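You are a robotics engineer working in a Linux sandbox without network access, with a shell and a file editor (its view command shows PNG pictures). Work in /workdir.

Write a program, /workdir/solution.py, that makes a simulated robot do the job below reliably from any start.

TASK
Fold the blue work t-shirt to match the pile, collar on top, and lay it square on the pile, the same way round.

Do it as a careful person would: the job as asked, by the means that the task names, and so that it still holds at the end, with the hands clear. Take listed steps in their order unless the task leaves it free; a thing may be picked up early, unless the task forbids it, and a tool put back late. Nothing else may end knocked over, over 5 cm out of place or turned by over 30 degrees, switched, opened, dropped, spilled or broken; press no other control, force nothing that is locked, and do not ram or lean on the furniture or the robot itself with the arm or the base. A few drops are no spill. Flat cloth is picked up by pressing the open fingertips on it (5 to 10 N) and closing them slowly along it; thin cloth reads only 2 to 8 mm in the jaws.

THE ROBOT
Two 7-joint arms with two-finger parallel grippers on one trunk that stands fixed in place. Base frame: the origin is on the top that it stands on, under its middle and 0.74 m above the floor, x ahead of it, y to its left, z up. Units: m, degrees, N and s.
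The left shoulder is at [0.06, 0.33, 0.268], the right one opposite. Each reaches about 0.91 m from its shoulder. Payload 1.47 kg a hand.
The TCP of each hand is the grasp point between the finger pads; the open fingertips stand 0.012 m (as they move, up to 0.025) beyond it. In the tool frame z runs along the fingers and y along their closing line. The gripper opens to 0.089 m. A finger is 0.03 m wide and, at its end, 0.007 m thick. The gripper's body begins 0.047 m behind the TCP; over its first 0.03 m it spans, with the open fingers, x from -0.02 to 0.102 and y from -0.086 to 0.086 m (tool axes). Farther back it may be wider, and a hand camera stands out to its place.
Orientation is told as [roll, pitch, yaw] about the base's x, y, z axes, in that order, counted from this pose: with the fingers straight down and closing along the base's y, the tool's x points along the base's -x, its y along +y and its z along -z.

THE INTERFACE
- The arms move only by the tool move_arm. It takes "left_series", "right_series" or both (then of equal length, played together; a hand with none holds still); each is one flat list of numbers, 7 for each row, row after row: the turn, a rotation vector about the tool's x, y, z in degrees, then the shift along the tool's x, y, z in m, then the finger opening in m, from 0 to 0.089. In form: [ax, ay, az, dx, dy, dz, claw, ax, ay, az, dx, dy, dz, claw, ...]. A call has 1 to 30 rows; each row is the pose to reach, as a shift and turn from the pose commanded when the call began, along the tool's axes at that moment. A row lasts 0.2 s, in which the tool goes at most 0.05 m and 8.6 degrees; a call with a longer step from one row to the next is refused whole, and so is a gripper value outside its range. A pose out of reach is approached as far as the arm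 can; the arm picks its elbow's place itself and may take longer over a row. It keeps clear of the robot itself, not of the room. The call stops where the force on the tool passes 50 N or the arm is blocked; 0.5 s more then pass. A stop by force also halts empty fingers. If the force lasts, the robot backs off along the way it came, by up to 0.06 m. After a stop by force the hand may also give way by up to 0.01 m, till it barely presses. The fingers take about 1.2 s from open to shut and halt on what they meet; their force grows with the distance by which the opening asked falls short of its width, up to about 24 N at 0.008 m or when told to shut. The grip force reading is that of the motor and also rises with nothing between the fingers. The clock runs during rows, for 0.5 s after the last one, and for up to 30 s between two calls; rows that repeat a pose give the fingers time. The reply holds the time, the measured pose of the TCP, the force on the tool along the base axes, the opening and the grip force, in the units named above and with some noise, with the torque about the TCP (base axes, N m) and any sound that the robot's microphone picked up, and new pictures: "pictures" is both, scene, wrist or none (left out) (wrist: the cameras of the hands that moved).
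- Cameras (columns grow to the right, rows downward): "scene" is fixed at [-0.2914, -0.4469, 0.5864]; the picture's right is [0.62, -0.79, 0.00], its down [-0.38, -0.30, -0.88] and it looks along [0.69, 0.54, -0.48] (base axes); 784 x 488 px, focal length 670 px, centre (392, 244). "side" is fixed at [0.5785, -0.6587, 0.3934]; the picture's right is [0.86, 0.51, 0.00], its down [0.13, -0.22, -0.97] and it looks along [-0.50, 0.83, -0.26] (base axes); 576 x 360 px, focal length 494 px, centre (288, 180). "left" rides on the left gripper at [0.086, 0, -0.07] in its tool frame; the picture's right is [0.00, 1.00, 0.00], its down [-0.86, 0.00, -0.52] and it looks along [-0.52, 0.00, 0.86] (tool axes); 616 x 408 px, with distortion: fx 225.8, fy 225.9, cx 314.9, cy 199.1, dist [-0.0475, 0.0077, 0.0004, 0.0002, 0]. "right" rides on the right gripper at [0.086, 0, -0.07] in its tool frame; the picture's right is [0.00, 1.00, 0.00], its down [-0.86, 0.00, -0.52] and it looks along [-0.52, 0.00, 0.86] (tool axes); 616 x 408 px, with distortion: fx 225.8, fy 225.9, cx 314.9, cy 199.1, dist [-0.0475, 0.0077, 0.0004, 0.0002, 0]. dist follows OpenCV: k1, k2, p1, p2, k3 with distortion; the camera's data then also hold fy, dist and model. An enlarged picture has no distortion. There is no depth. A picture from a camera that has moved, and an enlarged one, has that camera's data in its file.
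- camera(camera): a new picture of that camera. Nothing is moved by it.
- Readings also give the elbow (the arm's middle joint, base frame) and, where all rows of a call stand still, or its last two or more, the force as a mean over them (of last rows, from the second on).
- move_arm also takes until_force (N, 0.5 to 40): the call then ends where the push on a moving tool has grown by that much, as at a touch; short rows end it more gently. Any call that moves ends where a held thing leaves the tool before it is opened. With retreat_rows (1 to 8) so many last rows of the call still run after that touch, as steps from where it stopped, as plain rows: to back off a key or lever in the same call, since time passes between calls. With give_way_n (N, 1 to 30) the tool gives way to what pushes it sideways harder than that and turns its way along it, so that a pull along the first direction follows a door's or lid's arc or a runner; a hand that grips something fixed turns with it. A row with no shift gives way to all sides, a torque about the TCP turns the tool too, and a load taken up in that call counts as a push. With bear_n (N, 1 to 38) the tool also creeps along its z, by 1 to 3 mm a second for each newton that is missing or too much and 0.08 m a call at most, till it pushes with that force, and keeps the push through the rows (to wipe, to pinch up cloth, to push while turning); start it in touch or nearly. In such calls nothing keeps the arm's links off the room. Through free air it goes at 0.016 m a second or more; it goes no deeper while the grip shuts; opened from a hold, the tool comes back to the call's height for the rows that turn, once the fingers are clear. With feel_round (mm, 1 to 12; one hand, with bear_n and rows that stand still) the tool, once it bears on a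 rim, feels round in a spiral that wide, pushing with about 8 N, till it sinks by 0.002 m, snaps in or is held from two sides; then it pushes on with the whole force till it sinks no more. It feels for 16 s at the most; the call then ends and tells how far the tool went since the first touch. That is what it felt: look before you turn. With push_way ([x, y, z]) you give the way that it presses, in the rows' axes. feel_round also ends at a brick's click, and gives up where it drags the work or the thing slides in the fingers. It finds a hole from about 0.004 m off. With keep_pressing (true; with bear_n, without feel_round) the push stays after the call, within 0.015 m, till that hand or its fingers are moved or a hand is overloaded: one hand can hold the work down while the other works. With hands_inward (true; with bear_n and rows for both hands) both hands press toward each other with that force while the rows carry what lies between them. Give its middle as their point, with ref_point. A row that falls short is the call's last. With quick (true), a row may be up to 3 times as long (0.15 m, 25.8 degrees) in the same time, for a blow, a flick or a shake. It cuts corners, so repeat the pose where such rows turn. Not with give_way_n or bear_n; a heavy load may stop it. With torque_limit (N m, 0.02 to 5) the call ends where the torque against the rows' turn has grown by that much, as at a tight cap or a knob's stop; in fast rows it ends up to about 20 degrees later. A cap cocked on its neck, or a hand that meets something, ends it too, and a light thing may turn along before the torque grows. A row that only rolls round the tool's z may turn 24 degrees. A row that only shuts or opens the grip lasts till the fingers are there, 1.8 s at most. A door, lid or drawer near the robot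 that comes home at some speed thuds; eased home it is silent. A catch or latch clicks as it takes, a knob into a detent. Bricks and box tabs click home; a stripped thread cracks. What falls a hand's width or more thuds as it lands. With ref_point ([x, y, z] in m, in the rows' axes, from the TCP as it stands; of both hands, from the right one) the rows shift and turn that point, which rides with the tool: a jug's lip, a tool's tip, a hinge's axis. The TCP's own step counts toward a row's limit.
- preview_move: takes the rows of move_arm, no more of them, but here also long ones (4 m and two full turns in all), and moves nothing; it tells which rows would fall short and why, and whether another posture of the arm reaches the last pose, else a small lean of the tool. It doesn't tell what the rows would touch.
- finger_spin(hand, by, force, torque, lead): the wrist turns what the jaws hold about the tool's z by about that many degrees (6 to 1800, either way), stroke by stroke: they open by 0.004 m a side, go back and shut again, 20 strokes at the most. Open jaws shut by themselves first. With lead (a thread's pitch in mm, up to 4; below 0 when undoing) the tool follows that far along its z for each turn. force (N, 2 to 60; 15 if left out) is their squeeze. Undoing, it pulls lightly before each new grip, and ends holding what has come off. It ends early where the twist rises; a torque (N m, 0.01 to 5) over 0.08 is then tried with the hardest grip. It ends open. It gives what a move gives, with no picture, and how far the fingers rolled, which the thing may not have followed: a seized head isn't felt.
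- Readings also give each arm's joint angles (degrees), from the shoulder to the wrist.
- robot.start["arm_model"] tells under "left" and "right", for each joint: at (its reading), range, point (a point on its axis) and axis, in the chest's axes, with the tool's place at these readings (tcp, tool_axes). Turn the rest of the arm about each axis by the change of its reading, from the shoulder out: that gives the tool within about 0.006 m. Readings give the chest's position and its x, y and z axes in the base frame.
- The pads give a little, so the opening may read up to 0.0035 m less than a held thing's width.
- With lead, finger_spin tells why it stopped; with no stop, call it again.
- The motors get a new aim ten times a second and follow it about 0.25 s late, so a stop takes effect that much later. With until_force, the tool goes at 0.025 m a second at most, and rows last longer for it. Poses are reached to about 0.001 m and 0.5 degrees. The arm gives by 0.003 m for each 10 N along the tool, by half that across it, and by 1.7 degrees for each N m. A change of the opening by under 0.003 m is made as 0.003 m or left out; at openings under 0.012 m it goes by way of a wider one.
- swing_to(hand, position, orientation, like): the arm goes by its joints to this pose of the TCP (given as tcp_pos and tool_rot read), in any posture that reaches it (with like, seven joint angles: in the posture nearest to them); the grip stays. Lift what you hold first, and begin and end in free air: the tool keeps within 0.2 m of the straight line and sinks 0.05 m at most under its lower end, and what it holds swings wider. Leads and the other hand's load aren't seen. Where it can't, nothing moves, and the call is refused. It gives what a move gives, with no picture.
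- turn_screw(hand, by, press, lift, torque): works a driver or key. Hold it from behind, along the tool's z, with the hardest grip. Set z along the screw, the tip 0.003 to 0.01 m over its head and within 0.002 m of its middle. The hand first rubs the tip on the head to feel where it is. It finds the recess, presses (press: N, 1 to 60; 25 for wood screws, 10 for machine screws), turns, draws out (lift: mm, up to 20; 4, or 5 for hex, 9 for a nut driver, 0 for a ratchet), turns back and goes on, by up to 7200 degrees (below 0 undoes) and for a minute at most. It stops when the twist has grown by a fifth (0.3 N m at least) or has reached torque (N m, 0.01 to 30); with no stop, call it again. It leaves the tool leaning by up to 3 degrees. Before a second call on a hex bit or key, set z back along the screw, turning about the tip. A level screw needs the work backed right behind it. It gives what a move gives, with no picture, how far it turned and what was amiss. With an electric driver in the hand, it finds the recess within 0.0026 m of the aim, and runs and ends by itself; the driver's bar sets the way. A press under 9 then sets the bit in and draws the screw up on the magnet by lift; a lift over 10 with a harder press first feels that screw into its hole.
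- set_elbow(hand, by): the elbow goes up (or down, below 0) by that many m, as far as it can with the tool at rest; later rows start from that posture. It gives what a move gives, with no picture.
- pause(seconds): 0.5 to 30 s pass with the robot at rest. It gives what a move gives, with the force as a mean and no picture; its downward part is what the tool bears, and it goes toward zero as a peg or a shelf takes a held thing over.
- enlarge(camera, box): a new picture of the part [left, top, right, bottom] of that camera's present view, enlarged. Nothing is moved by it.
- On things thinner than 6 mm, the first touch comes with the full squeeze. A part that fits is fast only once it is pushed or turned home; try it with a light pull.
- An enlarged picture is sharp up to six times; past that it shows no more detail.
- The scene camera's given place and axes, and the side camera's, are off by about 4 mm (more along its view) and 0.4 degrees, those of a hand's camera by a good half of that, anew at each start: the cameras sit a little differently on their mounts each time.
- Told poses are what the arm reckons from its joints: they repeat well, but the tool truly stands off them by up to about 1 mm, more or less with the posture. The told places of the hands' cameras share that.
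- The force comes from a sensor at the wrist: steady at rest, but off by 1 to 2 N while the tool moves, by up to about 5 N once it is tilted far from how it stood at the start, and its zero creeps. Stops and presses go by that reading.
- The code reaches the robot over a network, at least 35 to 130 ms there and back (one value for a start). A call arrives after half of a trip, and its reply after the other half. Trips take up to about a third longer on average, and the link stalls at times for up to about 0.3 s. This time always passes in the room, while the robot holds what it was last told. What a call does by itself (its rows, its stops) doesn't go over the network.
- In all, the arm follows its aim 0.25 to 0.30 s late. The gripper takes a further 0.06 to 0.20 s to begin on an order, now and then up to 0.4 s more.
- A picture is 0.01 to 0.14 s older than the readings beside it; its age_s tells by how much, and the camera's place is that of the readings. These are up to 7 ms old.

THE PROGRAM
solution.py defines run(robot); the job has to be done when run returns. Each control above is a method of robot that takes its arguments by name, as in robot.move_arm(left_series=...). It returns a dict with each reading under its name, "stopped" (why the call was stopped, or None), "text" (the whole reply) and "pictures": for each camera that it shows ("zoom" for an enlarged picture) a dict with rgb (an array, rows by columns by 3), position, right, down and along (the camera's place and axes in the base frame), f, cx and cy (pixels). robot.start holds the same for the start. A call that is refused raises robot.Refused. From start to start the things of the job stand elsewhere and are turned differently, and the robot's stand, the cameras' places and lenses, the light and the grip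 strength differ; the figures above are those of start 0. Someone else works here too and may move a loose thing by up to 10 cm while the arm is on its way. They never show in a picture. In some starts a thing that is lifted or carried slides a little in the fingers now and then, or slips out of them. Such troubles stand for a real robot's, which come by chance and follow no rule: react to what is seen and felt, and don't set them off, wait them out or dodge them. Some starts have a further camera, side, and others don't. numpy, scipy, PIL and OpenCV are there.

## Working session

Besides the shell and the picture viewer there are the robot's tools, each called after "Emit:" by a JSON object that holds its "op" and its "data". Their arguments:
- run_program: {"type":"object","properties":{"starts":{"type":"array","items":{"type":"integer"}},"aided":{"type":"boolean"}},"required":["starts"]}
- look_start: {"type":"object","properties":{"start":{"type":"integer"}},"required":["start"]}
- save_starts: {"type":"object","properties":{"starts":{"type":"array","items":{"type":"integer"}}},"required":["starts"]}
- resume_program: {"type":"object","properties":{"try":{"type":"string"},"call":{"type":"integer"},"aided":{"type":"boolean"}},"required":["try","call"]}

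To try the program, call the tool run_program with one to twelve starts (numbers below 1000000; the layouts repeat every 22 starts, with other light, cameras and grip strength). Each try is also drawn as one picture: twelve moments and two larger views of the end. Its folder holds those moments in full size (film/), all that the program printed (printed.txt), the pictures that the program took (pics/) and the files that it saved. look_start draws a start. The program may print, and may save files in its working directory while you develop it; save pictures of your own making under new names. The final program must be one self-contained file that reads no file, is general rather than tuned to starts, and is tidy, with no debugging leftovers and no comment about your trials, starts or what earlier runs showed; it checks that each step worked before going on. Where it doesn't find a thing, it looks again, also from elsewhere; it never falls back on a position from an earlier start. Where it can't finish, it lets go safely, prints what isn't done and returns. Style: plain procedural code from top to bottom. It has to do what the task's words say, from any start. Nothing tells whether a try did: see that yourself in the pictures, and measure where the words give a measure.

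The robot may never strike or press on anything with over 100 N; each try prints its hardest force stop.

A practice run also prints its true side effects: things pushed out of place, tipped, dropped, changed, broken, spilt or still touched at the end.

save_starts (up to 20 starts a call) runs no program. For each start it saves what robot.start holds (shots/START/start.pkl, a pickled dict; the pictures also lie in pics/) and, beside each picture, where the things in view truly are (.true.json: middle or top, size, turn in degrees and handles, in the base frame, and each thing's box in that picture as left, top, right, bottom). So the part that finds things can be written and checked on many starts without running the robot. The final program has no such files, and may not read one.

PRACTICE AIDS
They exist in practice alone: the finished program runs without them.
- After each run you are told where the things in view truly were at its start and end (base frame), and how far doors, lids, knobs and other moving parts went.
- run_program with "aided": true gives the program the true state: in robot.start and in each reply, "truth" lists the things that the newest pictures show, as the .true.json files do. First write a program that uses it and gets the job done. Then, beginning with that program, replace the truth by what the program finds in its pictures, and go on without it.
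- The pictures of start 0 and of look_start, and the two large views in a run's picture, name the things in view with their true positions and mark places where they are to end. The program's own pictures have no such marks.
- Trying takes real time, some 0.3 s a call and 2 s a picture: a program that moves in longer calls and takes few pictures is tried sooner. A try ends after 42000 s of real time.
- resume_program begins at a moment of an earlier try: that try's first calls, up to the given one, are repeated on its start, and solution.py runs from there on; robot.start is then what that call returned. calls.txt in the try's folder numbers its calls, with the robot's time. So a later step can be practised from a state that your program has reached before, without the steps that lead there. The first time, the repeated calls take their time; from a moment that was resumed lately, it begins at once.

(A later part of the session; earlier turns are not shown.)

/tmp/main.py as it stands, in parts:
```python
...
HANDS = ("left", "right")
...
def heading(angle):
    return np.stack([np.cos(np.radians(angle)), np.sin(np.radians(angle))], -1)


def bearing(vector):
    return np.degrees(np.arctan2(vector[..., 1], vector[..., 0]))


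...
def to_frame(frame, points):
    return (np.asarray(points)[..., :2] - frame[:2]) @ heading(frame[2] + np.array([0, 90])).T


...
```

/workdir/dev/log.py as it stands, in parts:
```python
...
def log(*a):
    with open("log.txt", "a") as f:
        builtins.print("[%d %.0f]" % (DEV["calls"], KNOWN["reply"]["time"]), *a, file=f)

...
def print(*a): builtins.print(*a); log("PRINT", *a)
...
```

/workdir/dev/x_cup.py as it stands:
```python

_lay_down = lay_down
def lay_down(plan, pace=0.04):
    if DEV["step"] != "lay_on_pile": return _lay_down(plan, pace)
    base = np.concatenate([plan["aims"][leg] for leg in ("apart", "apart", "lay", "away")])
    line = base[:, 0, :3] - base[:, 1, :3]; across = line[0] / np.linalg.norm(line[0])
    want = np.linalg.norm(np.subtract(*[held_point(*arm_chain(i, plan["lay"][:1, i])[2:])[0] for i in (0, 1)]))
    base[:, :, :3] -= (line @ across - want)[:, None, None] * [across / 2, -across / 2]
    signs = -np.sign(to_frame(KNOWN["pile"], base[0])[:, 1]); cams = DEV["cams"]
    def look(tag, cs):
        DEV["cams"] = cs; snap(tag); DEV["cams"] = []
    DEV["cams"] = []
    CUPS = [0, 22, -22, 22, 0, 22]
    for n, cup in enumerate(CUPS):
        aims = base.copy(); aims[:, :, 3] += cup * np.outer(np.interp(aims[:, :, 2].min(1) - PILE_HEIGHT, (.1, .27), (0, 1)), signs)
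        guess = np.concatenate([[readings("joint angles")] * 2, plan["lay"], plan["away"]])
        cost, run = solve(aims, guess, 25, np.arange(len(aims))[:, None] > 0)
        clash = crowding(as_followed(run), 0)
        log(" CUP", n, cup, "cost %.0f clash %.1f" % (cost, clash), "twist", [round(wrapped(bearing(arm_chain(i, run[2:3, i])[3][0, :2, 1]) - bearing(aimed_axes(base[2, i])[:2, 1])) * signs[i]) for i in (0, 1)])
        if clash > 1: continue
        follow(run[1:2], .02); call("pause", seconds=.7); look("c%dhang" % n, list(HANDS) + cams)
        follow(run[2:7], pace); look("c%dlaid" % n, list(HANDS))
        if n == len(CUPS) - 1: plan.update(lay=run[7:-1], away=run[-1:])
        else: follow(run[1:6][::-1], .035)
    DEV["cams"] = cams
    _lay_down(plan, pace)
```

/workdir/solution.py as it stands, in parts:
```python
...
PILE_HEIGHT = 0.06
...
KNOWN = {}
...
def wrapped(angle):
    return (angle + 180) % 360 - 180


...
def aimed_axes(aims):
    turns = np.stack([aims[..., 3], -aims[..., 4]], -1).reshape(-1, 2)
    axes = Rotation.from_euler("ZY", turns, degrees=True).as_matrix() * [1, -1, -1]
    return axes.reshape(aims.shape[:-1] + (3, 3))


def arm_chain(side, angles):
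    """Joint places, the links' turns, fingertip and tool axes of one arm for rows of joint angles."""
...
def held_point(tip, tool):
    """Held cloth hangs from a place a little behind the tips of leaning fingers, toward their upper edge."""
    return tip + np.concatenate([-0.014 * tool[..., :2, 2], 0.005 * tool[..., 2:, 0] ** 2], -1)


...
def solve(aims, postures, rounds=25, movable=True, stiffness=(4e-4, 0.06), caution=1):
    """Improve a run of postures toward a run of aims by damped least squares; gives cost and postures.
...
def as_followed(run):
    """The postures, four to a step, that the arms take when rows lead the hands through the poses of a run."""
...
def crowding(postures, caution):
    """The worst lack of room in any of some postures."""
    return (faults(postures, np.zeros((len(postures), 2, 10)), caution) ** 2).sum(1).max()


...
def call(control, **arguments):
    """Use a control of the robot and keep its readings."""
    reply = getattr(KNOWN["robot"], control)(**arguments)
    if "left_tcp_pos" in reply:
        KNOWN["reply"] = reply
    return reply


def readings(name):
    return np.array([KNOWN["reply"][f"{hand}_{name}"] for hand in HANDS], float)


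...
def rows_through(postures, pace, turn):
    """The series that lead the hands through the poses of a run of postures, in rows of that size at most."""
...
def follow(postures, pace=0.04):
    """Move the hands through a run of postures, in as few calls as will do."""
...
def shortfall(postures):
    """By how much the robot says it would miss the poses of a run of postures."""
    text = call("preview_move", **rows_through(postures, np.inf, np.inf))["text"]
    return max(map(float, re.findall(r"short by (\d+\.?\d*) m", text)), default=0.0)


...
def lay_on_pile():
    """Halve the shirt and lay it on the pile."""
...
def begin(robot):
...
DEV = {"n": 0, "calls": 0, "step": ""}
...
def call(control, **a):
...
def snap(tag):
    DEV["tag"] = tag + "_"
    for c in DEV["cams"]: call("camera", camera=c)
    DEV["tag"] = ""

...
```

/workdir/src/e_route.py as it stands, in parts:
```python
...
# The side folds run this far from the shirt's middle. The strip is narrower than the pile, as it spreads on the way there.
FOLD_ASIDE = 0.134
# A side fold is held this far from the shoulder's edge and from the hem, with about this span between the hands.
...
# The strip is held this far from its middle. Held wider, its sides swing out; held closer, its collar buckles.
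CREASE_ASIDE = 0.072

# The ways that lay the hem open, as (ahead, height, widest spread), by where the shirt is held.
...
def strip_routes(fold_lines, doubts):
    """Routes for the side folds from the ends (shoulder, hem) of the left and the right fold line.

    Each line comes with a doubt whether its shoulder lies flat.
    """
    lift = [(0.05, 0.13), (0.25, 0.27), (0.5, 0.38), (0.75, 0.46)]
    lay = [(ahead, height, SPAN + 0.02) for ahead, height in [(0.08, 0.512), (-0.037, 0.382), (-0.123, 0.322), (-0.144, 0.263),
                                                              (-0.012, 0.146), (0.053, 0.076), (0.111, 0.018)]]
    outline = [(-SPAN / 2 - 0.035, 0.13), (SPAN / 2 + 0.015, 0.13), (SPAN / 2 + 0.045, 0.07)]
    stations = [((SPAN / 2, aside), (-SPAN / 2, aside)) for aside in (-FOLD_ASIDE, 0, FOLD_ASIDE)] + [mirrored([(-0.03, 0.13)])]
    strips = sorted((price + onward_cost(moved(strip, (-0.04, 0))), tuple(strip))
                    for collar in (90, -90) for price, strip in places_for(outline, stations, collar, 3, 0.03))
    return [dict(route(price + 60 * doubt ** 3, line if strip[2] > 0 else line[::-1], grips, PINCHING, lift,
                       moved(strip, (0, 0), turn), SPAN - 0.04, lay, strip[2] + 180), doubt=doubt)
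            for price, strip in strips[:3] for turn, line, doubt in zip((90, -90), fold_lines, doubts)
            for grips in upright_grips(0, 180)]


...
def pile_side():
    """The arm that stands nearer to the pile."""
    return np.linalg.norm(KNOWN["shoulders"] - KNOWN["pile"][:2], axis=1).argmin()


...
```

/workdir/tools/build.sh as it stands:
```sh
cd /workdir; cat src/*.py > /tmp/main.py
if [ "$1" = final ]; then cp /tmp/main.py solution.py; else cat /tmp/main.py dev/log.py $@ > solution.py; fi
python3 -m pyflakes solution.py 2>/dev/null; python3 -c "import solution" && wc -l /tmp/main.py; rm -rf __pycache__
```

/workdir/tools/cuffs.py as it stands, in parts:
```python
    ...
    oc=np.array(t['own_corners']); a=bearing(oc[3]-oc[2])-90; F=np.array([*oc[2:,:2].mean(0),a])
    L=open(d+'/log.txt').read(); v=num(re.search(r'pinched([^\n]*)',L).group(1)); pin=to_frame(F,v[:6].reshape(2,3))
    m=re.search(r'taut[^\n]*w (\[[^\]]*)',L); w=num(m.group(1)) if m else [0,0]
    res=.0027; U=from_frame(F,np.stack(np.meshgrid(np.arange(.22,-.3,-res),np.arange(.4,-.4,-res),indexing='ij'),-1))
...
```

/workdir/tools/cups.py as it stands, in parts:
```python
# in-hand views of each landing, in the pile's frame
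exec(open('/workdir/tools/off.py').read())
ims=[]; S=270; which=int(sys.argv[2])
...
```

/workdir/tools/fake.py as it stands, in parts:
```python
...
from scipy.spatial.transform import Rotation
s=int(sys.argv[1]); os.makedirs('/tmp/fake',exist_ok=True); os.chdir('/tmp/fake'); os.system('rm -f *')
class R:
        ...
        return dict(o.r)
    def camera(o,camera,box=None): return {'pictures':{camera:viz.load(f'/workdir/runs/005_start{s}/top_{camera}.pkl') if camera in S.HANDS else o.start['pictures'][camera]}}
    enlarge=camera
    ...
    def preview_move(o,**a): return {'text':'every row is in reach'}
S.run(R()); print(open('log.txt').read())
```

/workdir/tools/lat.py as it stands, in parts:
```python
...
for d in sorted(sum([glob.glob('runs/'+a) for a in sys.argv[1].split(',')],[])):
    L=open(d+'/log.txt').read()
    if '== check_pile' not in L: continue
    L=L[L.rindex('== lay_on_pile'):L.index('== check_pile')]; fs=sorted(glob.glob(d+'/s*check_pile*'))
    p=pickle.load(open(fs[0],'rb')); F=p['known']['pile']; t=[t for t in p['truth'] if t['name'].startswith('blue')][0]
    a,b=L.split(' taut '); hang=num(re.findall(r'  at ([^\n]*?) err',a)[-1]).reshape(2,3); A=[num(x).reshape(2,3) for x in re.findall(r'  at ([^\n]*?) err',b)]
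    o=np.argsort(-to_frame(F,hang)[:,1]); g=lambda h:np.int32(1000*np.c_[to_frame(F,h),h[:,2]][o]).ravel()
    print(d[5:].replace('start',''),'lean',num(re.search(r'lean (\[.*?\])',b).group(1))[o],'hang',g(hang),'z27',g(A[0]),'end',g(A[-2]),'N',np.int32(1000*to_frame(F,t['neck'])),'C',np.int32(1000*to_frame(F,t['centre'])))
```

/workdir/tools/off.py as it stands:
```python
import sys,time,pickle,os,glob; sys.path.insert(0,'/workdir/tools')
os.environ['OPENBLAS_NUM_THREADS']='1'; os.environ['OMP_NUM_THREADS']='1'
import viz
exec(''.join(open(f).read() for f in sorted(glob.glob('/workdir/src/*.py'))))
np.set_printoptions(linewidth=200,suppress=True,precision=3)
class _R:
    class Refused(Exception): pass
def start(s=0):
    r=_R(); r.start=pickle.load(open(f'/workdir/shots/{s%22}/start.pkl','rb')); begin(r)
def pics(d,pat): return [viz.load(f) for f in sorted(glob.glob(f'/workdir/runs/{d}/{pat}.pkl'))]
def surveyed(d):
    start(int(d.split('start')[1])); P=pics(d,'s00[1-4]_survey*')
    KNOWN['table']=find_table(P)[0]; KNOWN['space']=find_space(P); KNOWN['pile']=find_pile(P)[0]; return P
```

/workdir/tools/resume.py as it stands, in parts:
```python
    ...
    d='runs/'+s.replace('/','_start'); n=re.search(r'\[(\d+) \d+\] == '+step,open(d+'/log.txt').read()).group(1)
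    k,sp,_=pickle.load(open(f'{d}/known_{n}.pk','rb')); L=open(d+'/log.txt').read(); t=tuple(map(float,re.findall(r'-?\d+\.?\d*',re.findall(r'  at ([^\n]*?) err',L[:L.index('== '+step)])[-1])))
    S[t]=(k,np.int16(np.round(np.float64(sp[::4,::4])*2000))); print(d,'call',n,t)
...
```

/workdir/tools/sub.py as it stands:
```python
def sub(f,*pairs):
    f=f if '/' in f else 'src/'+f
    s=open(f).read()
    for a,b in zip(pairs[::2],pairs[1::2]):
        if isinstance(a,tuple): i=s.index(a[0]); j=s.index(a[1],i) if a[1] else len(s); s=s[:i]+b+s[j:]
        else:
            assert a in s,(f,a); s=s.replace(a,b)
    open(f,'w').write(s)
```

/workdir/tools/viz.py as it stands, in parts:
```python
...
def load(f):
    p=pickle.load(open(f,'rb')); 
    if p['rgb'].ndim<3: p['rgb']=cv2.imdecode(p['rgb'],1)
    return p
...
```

View /workdir/view/b.jpg

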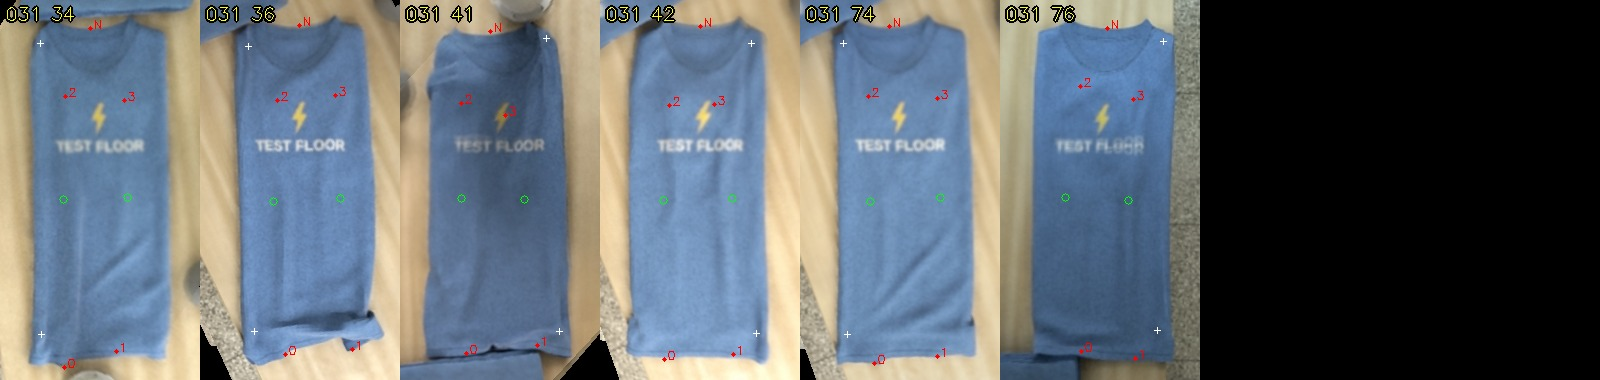

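View /workdir/view/a.jpg

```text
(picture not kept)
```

```bash
cd /workdir && python3 tools/flare.py '022*,023*,024*,025*,027*,028*,029*,031*' > /tmp/flare.txt; python3 - <<'E'
import re,numpy as np
np.set_printoptions(linewidth=200,suppress=True,precision=2)
R=[];names=[]
for l in open('/tmp/flare.txt'):
    if l[0]=='0': name=l.split()[0]; l=l[len(name):]
    v=list(map(float,re.findall(r'-?\d+\.?\d*',l)))
    if len(v)<16 or name in('027_59','027_68','027_49','024_32','024_29','024_24','023_24','023_39','022_29'): continue
    R.append([('held' in l)*1,('far' in l)*1]+v); names.append(name)
R=np.array(R); held,far,w_hem,w,w_ch,w_sh,p,gw,k0,k1,k2,flare,cx0,cy0,cx1,cy1,h0,h1=R.T
ok=gw>5.5
other=np.arange(len(R))^1
def fit(y,X,n):
    A=np.c_[np.ones(len(y)),np.array(list(X.values())).T]; A[:,1:]-=A[ok,1:].mean(0); c=np.linalg.lstsq(A[ok],y[ok],rcond=None)[0]; r=(y-A@c)[ok]; se=np.sqrt(np.diag(np.linalg.inv(A[ok].T@A[ok])))*r.std()
    print(n,'n',ok.sum(),'sd %.1f -> %.1f'%(y[ok].std(),r.std()),' '.join('%s %.2f(%.2f)'%t for t in zip(['c']+list(X),c,se)))
for y,n in((flare,'flare'),(k2,'k2'),(cx1,'cuff along'),(cy1,'cuff lat'),(h1,'hem')):
    fit(y,dict(held=held,far=far,p=p,w=w,w_sh=w_sh,po=p[other]),n)
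    fit(y,dict(held=held,far=far,p=p,w=w),n)
for f in (0,1): print('held' if f else 'laid',R[ok&(held==f)].mean(0),'\n    ',R[ok&(held==f)].std(0))
E
```

```text
flare n 63 sd 15.4 -> 13.8 c 16.51(1.73) held 8.24(4.58) far -1.43(3.92) p 0.16(0.15) w -0.50(0.37) w_sh 0.27(0.26) po -0.06(0.15)
flare n 63 sd 15.4 -> 13.9 c 16.51(1.75) held 10.25(4.17) far -2.30(3.86) p 0.18(0.14) w -0.27(0.30)
k2 n 63 sd 18.8 -> 15.8 c 145.86(1.98) held -1.14(5.25) far -1.21(4.49) p 0.29(0.17) w -0.45(0.43) w_sh 1.05(0.30) po -0.03(0.17)
k2 n 63 sd 18.8 -> 17.2 c 145.86(2.17) held 6.70(5.17) far -4.54(4.78) p 0.44(0.17) w 0.29(0.37)
cuff along n 63 sd 17.0 -> 16.1 c 136.67(2.03) held 1.77(5.37) far 6.25(4.59) p 0.25(0.18) w -0.69(0.44) w_sh 0.45(0.31) po -0.11(0.17)
cuff along n 63 sd 17.0 -> 16.4 c 136.67(2.07) held 5.04(4.93) far 4.82(4.56) p 0.28(0.17) w -0.29(0.35)
cuff lat n 63 sd 33.2 -> 22.1 c 9.02(2.79) held -26.81(7.37) far -11.00(6.30) p 0.41(0.25) w -0.01(0.60) w_sh 1.99(0.43) po 0.10(0.24)
cuff lat n 63 sd 33.2 -> 25.9 c 9.02(3.26) held -11.78(7.78) far -17.31(7.20) p 0.76(0.26) w 1.27(0.55)
hem n 63 sd 38.6 -> 31.1 c 67.22(3.91) held 13.69(10.35) far -26.26(8.85) p -0.05(0.34) w -0.25(0.84) w_sh 1.29(0.60) po 0.39(0.33)
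hem n 63 sd 38.6 -> 32.8 c 67.22(4.13) held 23.63(9.85) far -30.28(9.11) p 0.29(0.33) w 0.31(0.70)
laid [  0.     0.65 131.12 134.47 130.94 126.71  70.5    7.22 138.47 142.74 144.71  10.97  90.18 -58.65 134.85  19.35  54.82  53.85] 
     [ 0.    0.48 23.72  7.14  8.15  8.05 14.18  0.58 10.04 14.02 18.79 13.55 12.27 26.46 15.38 30.85 28.68 35.39]
held [  1.     0.31 127.62 125.86 127.48 128.28  63.21   7.2  128.86 141.28 147.21  23.   103.1  -68.24 138.79  -3.1   51.1   82.9 ] 
     [ 0.    0.46 11.21  6.88  7.85  9.9  14.37  0.69 21.09 14.54 18.79 14.8  11.79 22.59 18.46 31.77 22.16 36.34]
```

```bash
cd /workdir && cat > tools/leans.py <<'E'
exec(open('/workdir/tools/off.py').read())
num=lambda s:np.array(re.findall(r'-?\d+\.?\d*',s),float)
FL={}
for l in open('/tmp/flare.txt'):
    if l[0]=='0': name=l.split()[0]; l=l[len(name):]
    FL.setdefault(name,[]).append(np.r_[('held' in l)*1,('far' in l)*1,num(l)])
rows=[]
for name,two in FL.items():
    d='runs/'+name.replace('_','_start'); L=open(d+'/log.txt').read(); L=L[L.index('== lay_on_pile'):]
    if len(two[0])<18 or ' taut ' not in L: continue
    a,b=L.split(' taut ')[:2]; hang=num(re.findall(r'  at ([^\n]*?) err',a)[-1]).reshape(2,3); t=num(b.split('\n')[0]); pin=num(re.search(r'pinched([^\n]*)',a).group(1))[:6].reshape(2,3)
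    P=[pickle.load(open(sorted(glob.glob(d+f'/s*lay_on_pile_{h}.pkl'))[-1],'rb')) for h in HANDS]; F=P[0]['known']['pile']; far=int(F[1]>0); out0=[]
    for i,p in enumerate(P):
        z=.86*np.array(p['along'])-.52*np.array(p['down']); o=heading(bearing(pin[i]-pin[1-i])); out0.append(np.degrees(np.arctan2(-z[:2]@o,-z[2])))
    sn=(t[0]-np.linalg.norm(hang[0]-hang[1]))/.014-np.sin(np.radians(t[2+far])); est=np.degrees(np.arcsin(np.clip(sn,-1,1)))
    out1={far:t[2+far],1-far:np.sign(est)*min(t[3-far],abs(est)+3)}
    T=[x for f in sorted(glob.glob(d+'/s*check*')+glob.glob(d+'/s*square*')) for x in pickle.load(open(f,'rb'))['truth'] or [] if x['name'].startswith('blue')]
    N=1000*to_frame(F,T[0]['neck'])[1]
    for r,i in zip(two,(1-far,far)): rows.append((name,np.r_[r,out0[i],out1[i],N]))
    print(name.ljust(8),*['%s out %3d->%3d (%+3d) p %2d w %3d k2 %3d flare %3d hem %3d |'%('held' if r[0] else 'laid',r[18],r[19],r[19]-r[18],r[6],r[3],r[10],r[11],r[17]) for _,r in rows[-2:]],'N %d'%N)
pickle.dump(rows,open('/tmp/rows.pk','wb'))
E
python3 tools/leans.py; cat > /tmp/fit.py <<'E'
import re,numpy as np,pickle
rows=[r for r in pickle.load(open('/tmp/rows.pk','rb')) if r[0] not in('027_59','027_68','027_49','024_32','024_29','024_24','023_24','023_39','022_29')]
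R=np.array([r for _,r in rows]); held,far,w_hem,w,w_ch,w_sh,p,gw,k0,k1,k2,flare,cx0,cy0,cx1,cy1,h0,h1,o0,o1,N=R.T
ok=gw>5.5; other=np.arange(len(R))^1; do=o1-o0; p=p+14*np.sin(np.radians(o0))
def fit(y,X,n):
    A=np.c_[np.ones(len(y)),np.array(list(X.values())).T]; A[:,1:]-=A[ok,1:].mean(0); c=np.linalg.lstsq(A[ok],y[ok],rcond=None)[0]; r=(y-A@c)[ok]; se=np.sqrt(np.diag(np.linalg.inv(A[ok].T@A[ok])))*r.std()
    print(n,'n',ok.sum(),'sd %.1f -> %.1f'%(y[ok].std(),r.std()),' '.join('%s %.2f(%.2f)'%t for t in zip(['c']+list(X),c,se)))
for y,n in((flare,'flare'),(k2,'k2'),(cx1,'cuff along'),(cy1,'cuff lat'),(h1,'hem'),(N*(1-2*far),'N')):
    fit(y,dict(held=held,far=far,p=p,w=w,w_sh=w_sh,do=do,do_other=do[other],o0=o0),n)
E
python3 /tmp/fit.py
```

```text
022_22   held out   1->  8 ( +6) p 87 w 129 k2 142 flare   6 hem  43 | laid out  34-> 51 (+16) p 74 w 132 k2 161 flare  23 hem  71 | N 0
022_25   held out   4->  5 ( +0) p 63 w 114 k2 127 flare  30 hem  32 | laid out -13-> 16 (+29) p 111 w 156 k2 170 flare   0 hem  85 | N -23
022_27   held out   1-> -5 ( -6) p 79 w 120 k2 149 flare  26 hem  65 | laid out  45-> 89 (+43) p 80 w 141 k2 176 flare  28 hem  82 | N 12
022_29   held out   5->-19 (-24) p 85 w 124 k2 114 flare  31 hem  87 | laid out  32-> 87 (+54) p 76 w 137 k2 183 flare   2 hem 117 | N -1
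022_50   laid out  -1->  6 ( +7) p 84 w 136 k2 161 flare   2 hem  47 | held out  38-> 48 ( +9) p 76 w 127 k2 134 flare  27 hem -33 | N 17
022_60   held out  -2-> -6 ( -3) p 78 w 113 k2 156 flare  32 hem  79 | laid out  28-> 42 (+13) p 88 w 135 k2 134 flare   0 hem  68 | N 0
023_23   laid out  -4->-18 (-13) p 71 w 132 k2 158 flare  -2 hem  87 | held out  34-> 66 (+31) p 72 w 117 k2 135 flare  50 hem -41 | N 52
023_24   laid out  -3->-10 ( -6) p 74 w 133 k2 133 flare  25 hem  55 | held out  48-> 69 (+20) p 65 w 128 k2 171 flare  19 hem 119 | N 33
023_30   held out   9-> -7 (-16) p 59 w 120 k2 150 flare  25 hem  81 | laid out   0-> 27 (+27) p 87 w 139 k2 143 flare   6 hem   9 | N 7
023_37   held out  -2->-13 (-10) p 56 w 113 k2 119 flare  16 hem -43 | laid out  46-> 65 (+18) p 76 w 137 k2 189 flare  43 hem  22 | N 13
023_39   held out   2->-17 (-19) p 70 w 129 k2 149 flare   3 hem  -7 | laid out  32-> 88 (+55) p 76 w 142 k2 181 flare  50 hem -32 | N 0
024_24   held out   2->-15 (-17) p 83 w 136 k2 172 flare  33 hem  92 | laid out  38-> 70 (+31) p 69 w 128 k2 139 flare   7 hem  36 | N -32
024_25   held out   5-> -7 (-12) p 77 w 136 k2 166 flare  22 hem 184 | laid out  -2-> 20 (+22) p 81 w 137 k2 129 flare   4 hem   2 | N -7
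024_29   laid out  -4->-13 ( -8) p 76 w 129 k2 156 flare  14 hem  72 | held out  41-> 88 (+46) p 75 w 132 k2 167 flare  33 hem  76 | N -5
024_32   laid out  24-> -5 (-30) p 69 w 131 k2 148 flare  14 hem 107 | held out  20-> 62 (+41) p 79 w 134 k2 184 flare  43 hem 132 | N 32
024_37   held out   0->-15 (-15) p 82 w 135 k2 176 flare  11 hem 128 | laid out  46-> 60 (+13) p 63 w 133 k2 131 flare   6 hem  23 | N -8
025_33   held out  -5->-22 (-16) p 78 w 125 k2 162 flare  36 hem  97 | laid out  46-> 61 (+14) p 66 w 130 k2 148 flare  29 hem  59 | N -10
025_35   held out   4-> -8 (-13) p 69 w 120 k2 162 flare  37 hem 154 | laid out  -1-> 17 (+18) p 87 w 133 k2 128 flare  10 hem  24 | N 2
025_38   held out   2-> 10 ( +7) p 68 w 118 k2  99 flare -20 hem  39 | laid out  38-> 77 (+38) p 77 w 139 k2 140 flare  16 hem  54 | N 29
025_43   laid out  -2->-18 (-15) p 74 w 130 k2 179 flare  41 hem 120 | held out  46-> 64 (+17) p 71 w 136 k2 143 flare  27 hem  69 | N 11
025_44   laid out  -4-> -4 ( +0) p 76 w 129 k2 136 flare  14 hem  28 | held out  46-> 60 (+13) p 68 w 132 k2 153 flare  24 hem  75 | N 3
025_61   laid out   0-> -7 ( -7) p 78 w 130 k2 172 flare  41 hem 134 | held out  44-> 90 (+45) p 75 w 129 k2 130 flare  13 hem  58 | N -6
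027_40   held out   0->  4 ( +4) p 46 w 126 k2 146 flare  15 hem  82 | laid out  43-> 82 (+38) p 54 w 131 k2 120 flare   9 hem  13 | N -6
027_47   held out  21->  7 (-14) p 28 w 116 k2 137 flare  20 hem  78 | laid out   5-> 28 (+22) p 70 w 147 k2 139 flare  13 hem   0 | N 6
027_49   held out   7-> -7 (-14) p 50 w 131 k2 137 flare  31 hem 131 | laid out  23-> 88 (+64) p 82 w 123 k2 128 flare -10 hem  20 | N -14
027_54   held out  18-> 17 ( -1) p 45 w 126 k2 144 flare  35 hem  85 | laid out  48-> 84 (+35) p 39 w 129 k2 129 flare  -7 hem  32 | N -12
027_59   held out   0-> -7 ( -8) p 45 w 125 k2 131 flare  34 hem  62 | laid out  44-> 65 (+20) p 44 w 131 k2 146 flare  12 hem  71 | N 5
027_68   laid out   0-> -6 ( -5) p 51 w 121 k2 140 flare  56 hem  57 | held out  49-> 81 (+31) p 38 w 114 k2 144 flare   0 hem  22 | N -36
028_66   laid out  -5->  8 (+13) p 56 w 136 k2 130 flare  -8 hem  77 | held out  49-> 59 ( +9) p 58 w 127 k2 157 flare  36 hem  60 | N 15
028_71   laid out  -2->-14 (-12) p 50 w 121 k2 124 flare  17 hem  49 | held out  48-> 90 (+41) p 84 w 120 k2 173 flare  43 hem 131 | N -3
028_83   laid out  -3-> -7 ( -3) p 47 w 121 k2 109 flare   3 hem  69 | held out  49-> 83 (+33) p 83 w 125 k2 169 flare  37 hem 116 | N -6
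028_90   laid out  -2-> -4 ( -1) p 58 w 132 k2 122 flare  12 hem  48 | held out  50-> 81 (+30) p 33 w 113 k2 125 flare  -2 hem  55 | N -15
029_103  held out  -2-> -9 ( -6) p 57 w 122 k2 138 flare  27 hem  84 | laid out  42-> 63 (+20) p 48 w 133 k2 149 flare  14 hem  86 | N -2
029_105  held out  -2-> -9 ( -6) p 65 w 136 k2 121 flare  15 hem  56 | laid out  49-> 87 (+37) p 63 w 129 k2 156 flare   4 hem  57 | N -6
029_51   held out   3->-14 (-17) p 64 w 129 k2 134 flare  22 hem  43 | laid out  44-> 85 (+40) p 66 w 123 k2 150 flare   7 hem  42 | N -7
029_88   held out   2->  9 ( +7) p 52 w 123 k2 149 flare  33 hem  55 | laid out  39-> 52 (+12) p 75 w 138 k2 154 flare  14 hem  73 | N -17
029_93   held out   4->-10 (-14) p 58 w 126 k2 144 flare  17 hem  58 | laid out  46-> 86 (+39) p 66 w 127 k2 139 flare  20 hem  28 | N -4
031_34   held out  -3-> -3 ( +0) p 72 w 132 k2 171 flare  44 hem  98 | laid out  44-> 59 (+14) p 55 w 135 k2 128 flare -12 hem  48 | N -2
031_36   held out  11->  4 ( -7) p 53 w 122 k2 164 flare  43 hem 131 | laid out   0-> 23 (+22) p 81 w 147 k2 135 flare  -3 hem  17 | N -3
031_41   laid out   3-> -7 (-10) p 76 w 137 k2 136 flare   4 hem 109 | held out  49-> 84 (+34) p 49 w 131 k2 122 flare   4 hem  46 | N 7
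031_42   laid out  12-> 11 ( -1) p 72 w 141 k2 170 flare  22 hem 124 | held out   2-> 27 (+24) p 64 w 126 k2 116 flare   5 hem  37 | N -9
031_74   held out  11->  9 ( -2) p 58 w 123 k2 168 flare  39 hem 131 | laid out   0-> 29 (+28) p 80 w 142 k2 133 flare   0 hem   4 | N 12
031_76   laid out   2-> 20 (+18) p 68 w 134 k2 142 flare   3 hem  40 | held out  43-> 53 ( +9) p 56 w 139 k2 172 flare  32 hem 102 | N 0
flare n 63 sd 15.4 -> 12.5 c 16.51(1.57) held 7.22(4.19) far -7.59(8.30) p 0.31(0.15) w -0.23(0.32) w_sh 0.11(0.24) do -0.40(0.16) do_other -0.13(0.16) o0 0.32(0.12)
k2 n 63 sd 18.8 -> 13.4 c 145.86(1.69) held -1.88(4.51) far -21.08(8.92) p 0.54(0.16) w -0.02(0.35) w_sh 0.83(0.26) do -0.37(0.17) do_other -0.27(0.18) o0 0.50(0.13)
cuff along n 63 sd 17.0 -> 14.9 c 136.67(1.88) held 0.66(5.01) far -1.49(9.92) p 0.45(0.18) w -0.33(0.39) w_sh 0.26(0.29) do -0.29(0.19) do_other 0.03(0.20) o0 0.37(0.14)
cuff lat n 63 sd 33.2 -> 20.9 c 9.02(2.63) held -27.72(7.02) far -28.74(13.89) p 0.69(0.25) w 0.26(0.54) w_sh 1.83(0.40) do -0.29(0.27) do_other -0.18(0.27) o0 0.43(0.20)
hem n 63 sd 38.6 -> 27.7 c 67.22(3.49) held 10.16(9.30) far -43.91(18.41) p 0.65(0.33) w -0.05(0.72) w_sh 1.03(0.53) do -0.65(0.36) do_other 0.12(0.36) o0 0.97(0.27)
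N n 63 sd 12.5 -> 11.8 c 1.16(1.49) held -5.65(3.98) far 3.92(7.88) p 0.13(0.14) w -0.41(0.31) w_sh -0.18(0.23) do -0.01(0.15) do_other 0.05(0.16) o0 -0.10(0.11)
```

```bash
cd /workdir && python3 tools/p4.py '031*' | grep -E 'pile|corners' | grep -v ' N ' ; python3 - <<'E'
exec(open('tools/sub.py').read())
sub('e_route.py',"FOLD_ASIDE = 0.134","FOLD_ASIDE = 0.129","CREASE_ASIDE = 0.072\n","CREASE_ASIDE = 0.063\n",
"[(0.08, 0.512), (-0.037, 0.382), (-0.123, 0.322), (-0.144, 0.263),","[(0.09, 0.507), (-0.032, 0.372), (-0.118, 0.312), (-0.139, 0.253),",
"(-0.012, 0.146), (0.053, 0.076), (0.111, 0.018)]","(-0.012, 0.141), (0.048, 0.076), (0.106, 0.018)]")
open('dev/x_cup.py','w').write('''

_lay_down = lay_down
def lay_down(plan, pace=0.04):
    if DEV["step"] != "lay_on_pile": return _lay_down(plan, pace)
    pile = KNOWN["pile"]; near = pile_side(); far = 1 - near; way = heading(pile[2])
    base = np.concatenate([plan["aims"][leg] for leg in ("apart", "apart", "lay", "away")])
    line = base[:, 0, :3] - base[:, 1, :3]; across = line[0] / np.linalg.norm(line[0])
    want = np.linalg.norm(np.subtract(*[held_point(*arm_chain(i, plan["lay"][:1, i])[2:])[0] for i in (0, 1)]))
    base[:, :, :3] -= (line @ across - want)[:, None, None] * [across / 2, -across / 2]
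    signs = -np.sign(to_frame(pile, base[0])[:, 1]); cams = DEV["cams"]
    touch = to_frame(pile, base[2])[:, 0].mean(); sh = to_frame(pile, KNOWN["shoulders"][far]); ns = to_frame(pile, KNOWN["shoulders"][near])
    most = min(.19 if abs(ns[1]) < .2 else .215, max(touch, sh[0] + np.sqrt(max(.905 ** 2 - (abs(sh[1] - to_frame(pile, base[2, far])[1])) ** 2, 0))))
    def look(tag, cs):
        DEV["cams"] = cs; snap(tag); DEV["cams"] = []
    DEV["cams"] = []; home = readings("joint angles")
    V = [dict(cup=-22), dict(), dict(far=1), dict(swing=1), dict(cup=-22, swing=1), dict(cup=-22, lean=20), dict(cup=-22, lean=-20), dict(cup=-22, dip=.015), dict(cup=-22, far=1)]
    for n, v in enumerate(V):
        aims = base.copy(); guess = np.concatenate([[readings("joint angles"), home], plan["lay"], plan["away"]]); k = 0
        high = np.interp(aims[:, :, 2].min(1) - PILE_HEIGHT, (.1, .27), (0, 1)); late = np.interp(aims[:, :, 2].min(1) - PILE_HEIGHT, (.03, .1), (0, 1))
        aims[:, :, 3] += v.get("cup", 0) * np.outer(high, signs)
        if "far" in v:
            aims[1:6, :, :2] += np.outer([most - touch] * 2 + [most - touch + .03, most - touch + .02, .015], way)[:, None]
        if "lean" in v:
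            z = arm_chain(near, plan["down"][-1:, near])[3][0, :, 2]; f = heading(plan["aims"]["down"][-1][near, 3]); inward = np.sign(f @ (plan["aims"]["down"][-1][far] - plan["aims"]["down"][-1][near])[:2])
            aims[:, near, 4] = np.degrees(np.arctan2(z[:2] @ f, -z[2])) + inward * v["lean"] * late; aims[:, near, 8] = 8
        if "dip" in v: aims[:, near, 2] += v["dip"] * late
        if "swing" in v:
            aims[1:3, :, :2] += (.15 - touch) * way
            aims[2, :, 2] -= .018
            pump = np.repeat(aims[1:2], 5, 0); pump[:, :, :2] -= np.outer([.017, .045, .045, .017, 0], way)[:, None]
            aims = np.insert(aims, 2, pump, 0); guess = np.insert(guess, 2, [home] * 5, 0); k = 5
        cost, run = solve(aims, guess, 25, np.arange(len(aims))[:, None] > 0)
        clash = crowding(as_followed(run), 0); T = [arm_chain(i, run[:, i]) for i in (0, 1)]
        outs = [np.degrees(np.arctan2(T[i][3][[1, 6 + k], :2, 2] @ heading(pile[2] + 90) * signs[i], -T[i][3][[1, 6 + k], 2, 2])).round() for i in (near, far)]
        short = shortfall(run[1:7 + k])
        log(" CUP", n, v, "cost %.0f clash %.1f short %.3f" % (cost, clash, short), "twist", [round(wrapped(bearing(T[i][3][2 + k, :2, 1]) - bearing(aimed_axes(base[2, i])[:2, 1])) * signs[i]) for i in (near, far)],
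            "touch", to_frame(pile, np.array([held_point(*T[i][2:])[2 + k] for i in (near, far)]))[:, 0], "out", *outs)
        if clash > 1 or short > .004: continue
        follow(run[1:2], .02); call("pause", seconds=.7); look("c%dhang" % n, [HANDS[near]])
        t = KNOWN["reply"]["time"]; rows = len(rows_through(run[2:7 + k], .049 if k else pace, 8.2)["left_series"]) / 7
        follow(run[2:7 + k], .049 if k else pace); log(" CUP rows", rows, "took %.1f" % (KNOWN["reply"]["time"] - t)); look("c%dlaid" % n, list(HANDS))
        if n == len(V) - 1: plan.update(lay=run[7 + k:-1], away=run[-1:])
        else: follow(np.concatenate([run[2 + k:6 + k][::-1], run[1:2]]), .035)
    DEV["cams"] = cams
    _lay_down(plan, pace)
''')
E
bash tools/build.sh dev/x_cup.py; cat > tools/fake4.py <<'E'
# runs the last step of solution.py on the kinematic stand-in: fake4.py 030/69
import sys; d='/workdir/runs/'+sys.argv[1].replace('/','_start'); sys.argv=['x','3']
src=open('/workdir/tools/fake.py').read().replace('/tmp/fake','/tmp/fake'+d[-3:])
exec(src[:src.rindex("S.run(R())")])
import glob,re
def experiment(robot):
    n=re.search(r'\[(\d+) \d+\] == lay_on_pile',open(d+'/log.txt').read()).group(1)
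    S.begin(robot); k,sp,_=pickle.load(open(d+f'/known_{n}.pk','rb')); S.KNOWN.update(k,space=np.float64(sp))
    fs=sorted(glob.glob(d+'/s*_lay_on_pile_*T.pkl')); P=[viz.load(f) for f in [(f,g) for f,g in zip(fs,fs[1:]) if 'leftT' in f and 'rightT' in g][0]]
    S.measure_pile=lambda:0; S.overview=lambda look:P; S.hand_pictures=lambda *a:P
    S.lay_on_pile()
S.experiment=experiment; S.run(R()); print(open('log.txt').read())
E
(timeout 550 python3 tools/fake4.py 030/69 > /tmp/a.txt 2>&1 & timeout 550 python3 tools/fake4.py 029/93 > /tmp/b.txt 2>&1; wait); cat /tmp/a.txt /tmp/b.txt | grep -v '  at \|shortfall' | cut -c1-200
```

```text
runs/031_start34 pile [  0.559  -0.438 218.   ] measured off [ 0.002 -0.027] 0.3
   corners [-179 -164] [ 152 -171] [135 123] [-170  100] top 0.104
runs/031_start36 pile [  0.367  -0.236 178.   ] measured off [-0.003 -0.001] -0.1
   corners [-173  130] [-169 -136] [ 152 -129] [127 175] top 0.106
runs/031_start41 pile [  0.563  -0.408 229.   ] measured off [ 0.003 -0.003] -0.1
   corners [-173  124] [-167 -142] [ 144 -131] [141 113] top 0.108
runs/031_start42 pile [  0.355  -0.235 189.   ] measured off [0.002 0.001] 0.4
   corners [-167  141] [-158 -131] [ 151 -121] [132 157] top 0.107
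runs/031_start74 pile [  0.351  -0.26  188.   ] measured off [-0.003  0.   ] -0.6
   corners [-171  136] [-163 -124] [ 149 -120] [137 171] top 0.105
runs/031_start76 pile [  0.142  -0.569 181.   ] measured off [-0.004  0.001] -0.6
   corners [-168  138] [-185 -125] [ 124 -169] [147 140] top 0.101
1113 /tmp/main.py
[0 0] == lay_on_pile () wall 0
[0 0]   find_print [   0.321    0.162 -110.849]
[0 0]  plans 3 41.3s [10, 15, 20, 25] price 0 4.6887761423302265 [ 0.51  -0.173  0.521 -0.309]
[7 0]  pinched [0.297 0.285 0.012] [0.412 0.245 0.011] [7. 7.]
[10 0]  taut 0.116 -> 0.136 lean [28.  8.] w [7. 7.] dF [0. 0.]
[13 0]  CUP 0 {'cup': -22} cost 17 clash 0.0 short 0.000 twist [-19, -22] touch [0.178 0.178] out [-10.  11.] [23. 15.]
[17 0]  CUP rows 22.0 took 0.0
[21 0]  CUP 1 {} cost 15 clash 0.0 short 0.000 twist [0, 0] touch [0.178 0.178] out [-1. 10.] [25. 16.]
[25 0]  CUP rows 22.0 took 0.0
[29 0]  CUP 2 {'far': 1} cost 4 clash 0.0 short 0.000 twist [0, 0] touch [0.19 0.19] out [2. 9.] [24. 17.]
[33 0]  CUP rows 22.0 took 0.0
[37 0]  CUP 3 {'swing': 1} cost 15 clash 0.0 short 0.000 twist [0, 0] touch [0.15 0.15] out [ 9. 10.] [25. 14.]
[41 0]  CUP rows 15.0 took 0.0
[45 0]  CUP 4 {'cup': -22, 'swing': 1} cost 78 clash 1.8 short 0.000 twist [-21, -22] touch [0.15 0.15] out [-13.  12.] [22. 12.]
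[46 0]  CUP 5 {'cup': -22, 'lean': 20} cost 151 clash 1.1 short 0.000 twist [-19, -22] touch [0.178 0.178] out [13. 24.] [21. 14.]
[47 0]  CUP 6 {'cup': -22, 'lean': -20} cost 84 clash 0.4 short 0.000 twist [-18, -22] touch [0.177 0.178] out [-3. -1.] [22. 16.]
[51 0]  CUP rows 22.0 took 0.0
[55 0]  CUP 7 {'cup': -22, 'dip': 0.015} cost 20 clash 0.2 short 0.000 twist [-19, -22] touch [0.178 0.178] out [-12.  11.] [23. 15.]
[59 0]  CUP rows 22.0 took 0.0
[63 0]  CUP 8 {'cup': -22, 'far': 1} cost 18 clash 0.5 short 0.000 twist [-19, -22] touch [0.19 0.19] out [-11.  11.] [22. 17.]
[67 0]  CUP rows 22.0 took 0.0
[72 0]    -> lay_on_pile None
[72 0] END wall 47

[0 0] == lay_on_pile () wall 0
[0 0]   find_print [  0.291   0.103 124.966]
[0 0]  plans 2 42.2s [21, 45, 64, 64] price 0 51.893924117796644 [ 0.571 -0.283  0.696 -0.38 ]
[7 0]  pinched [0.415 0.059 0.018] [ 0.302 -0.022  0.008] [7. 7.]
[12 0]  taut 0.139 -> 0.159 lean [86. 12.] w [7. 7.] dF [0. 0.]
[15 0]  CUP 0 {'cup': -22} cost 31 clash 0.0 short 0.000 twist [-5, -23] touch [0.154 0.154] out [-16.  -6.] [76. 41.]
[19 0]  CUP rows 21.0 took 0.0
[23 0]  CUP 1 {} cost 13 clash 0.0 short 0.000 twist [4, -8] touch [0.154 0.154] out [-12.  -1.] [83. 43.]
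[27 0]  CUP rows 21.0 took 0.0
[31 0]  CUP 2 {'far': 1} cost 12 clash 0.0 short 0.000 twist [6, -12] touch [0.17  0.168] out [-10.  -2.] [90. 41.]
[35 0]  CUP rows 21.0 took 0.0
[39 0]  CUP 3 {'swing': 1} cost 30 clash 0.0 short 0.000 twist [4, -6] touch [0.15  0.149] out [-11.  -2.] [84. 45.]
[43 0]  CUP rows 14.0 took 0.0
[47 0]  CUP 4 {'cup': -22, 'swing': 1} cost 54 clash 0.0 short 0.000 twist [-6, -23] touch [0.149 0.15 ] out [-16.  -5.] [81. 44.]
[51 0]  CUP rows 14.0 took 0.0
[55 0]  CUP 5 {'cup': -22, 'lean': 20} cost 81 clash 0.0 short 0.000 twist [10, -24] touch [0.154 0.154] out [-5. 14.] [83. 46.]
[59 0]  CUP rows 21.0 took 0.0
[63 0]  CUP 6 {'cup': -22, 'lean': -20} cost 74 clash 0.0 short 0.000 twist [7, -23] touch [0.153 0.154] out [-11. -23.] [75. 43.]
[67 0]  CUP rows 21.0 took 0.0
[71 0]  CUP 7 {'cup': -22, 'dip': 0.015} cost 37 clash 0.0 short 0.000 twist [-4, -23] touch [0.154 0.154] out [-17.  -8.] [71. 41.]
[75 0]  CUP rows 21.0 took 0.0
[79 0]  CUP 8 {'cup': -22, 'far': 1} cost 36 clash 0.0 short 0.000 twist [-3, -24] touch [0.169 0.169] out [-16.  -8.] [80. 42.]
[83 0]  CUP rows 21.0 took 0.0
[88 0]    -> lay_on_pile None
[88 0] END wall 49
```

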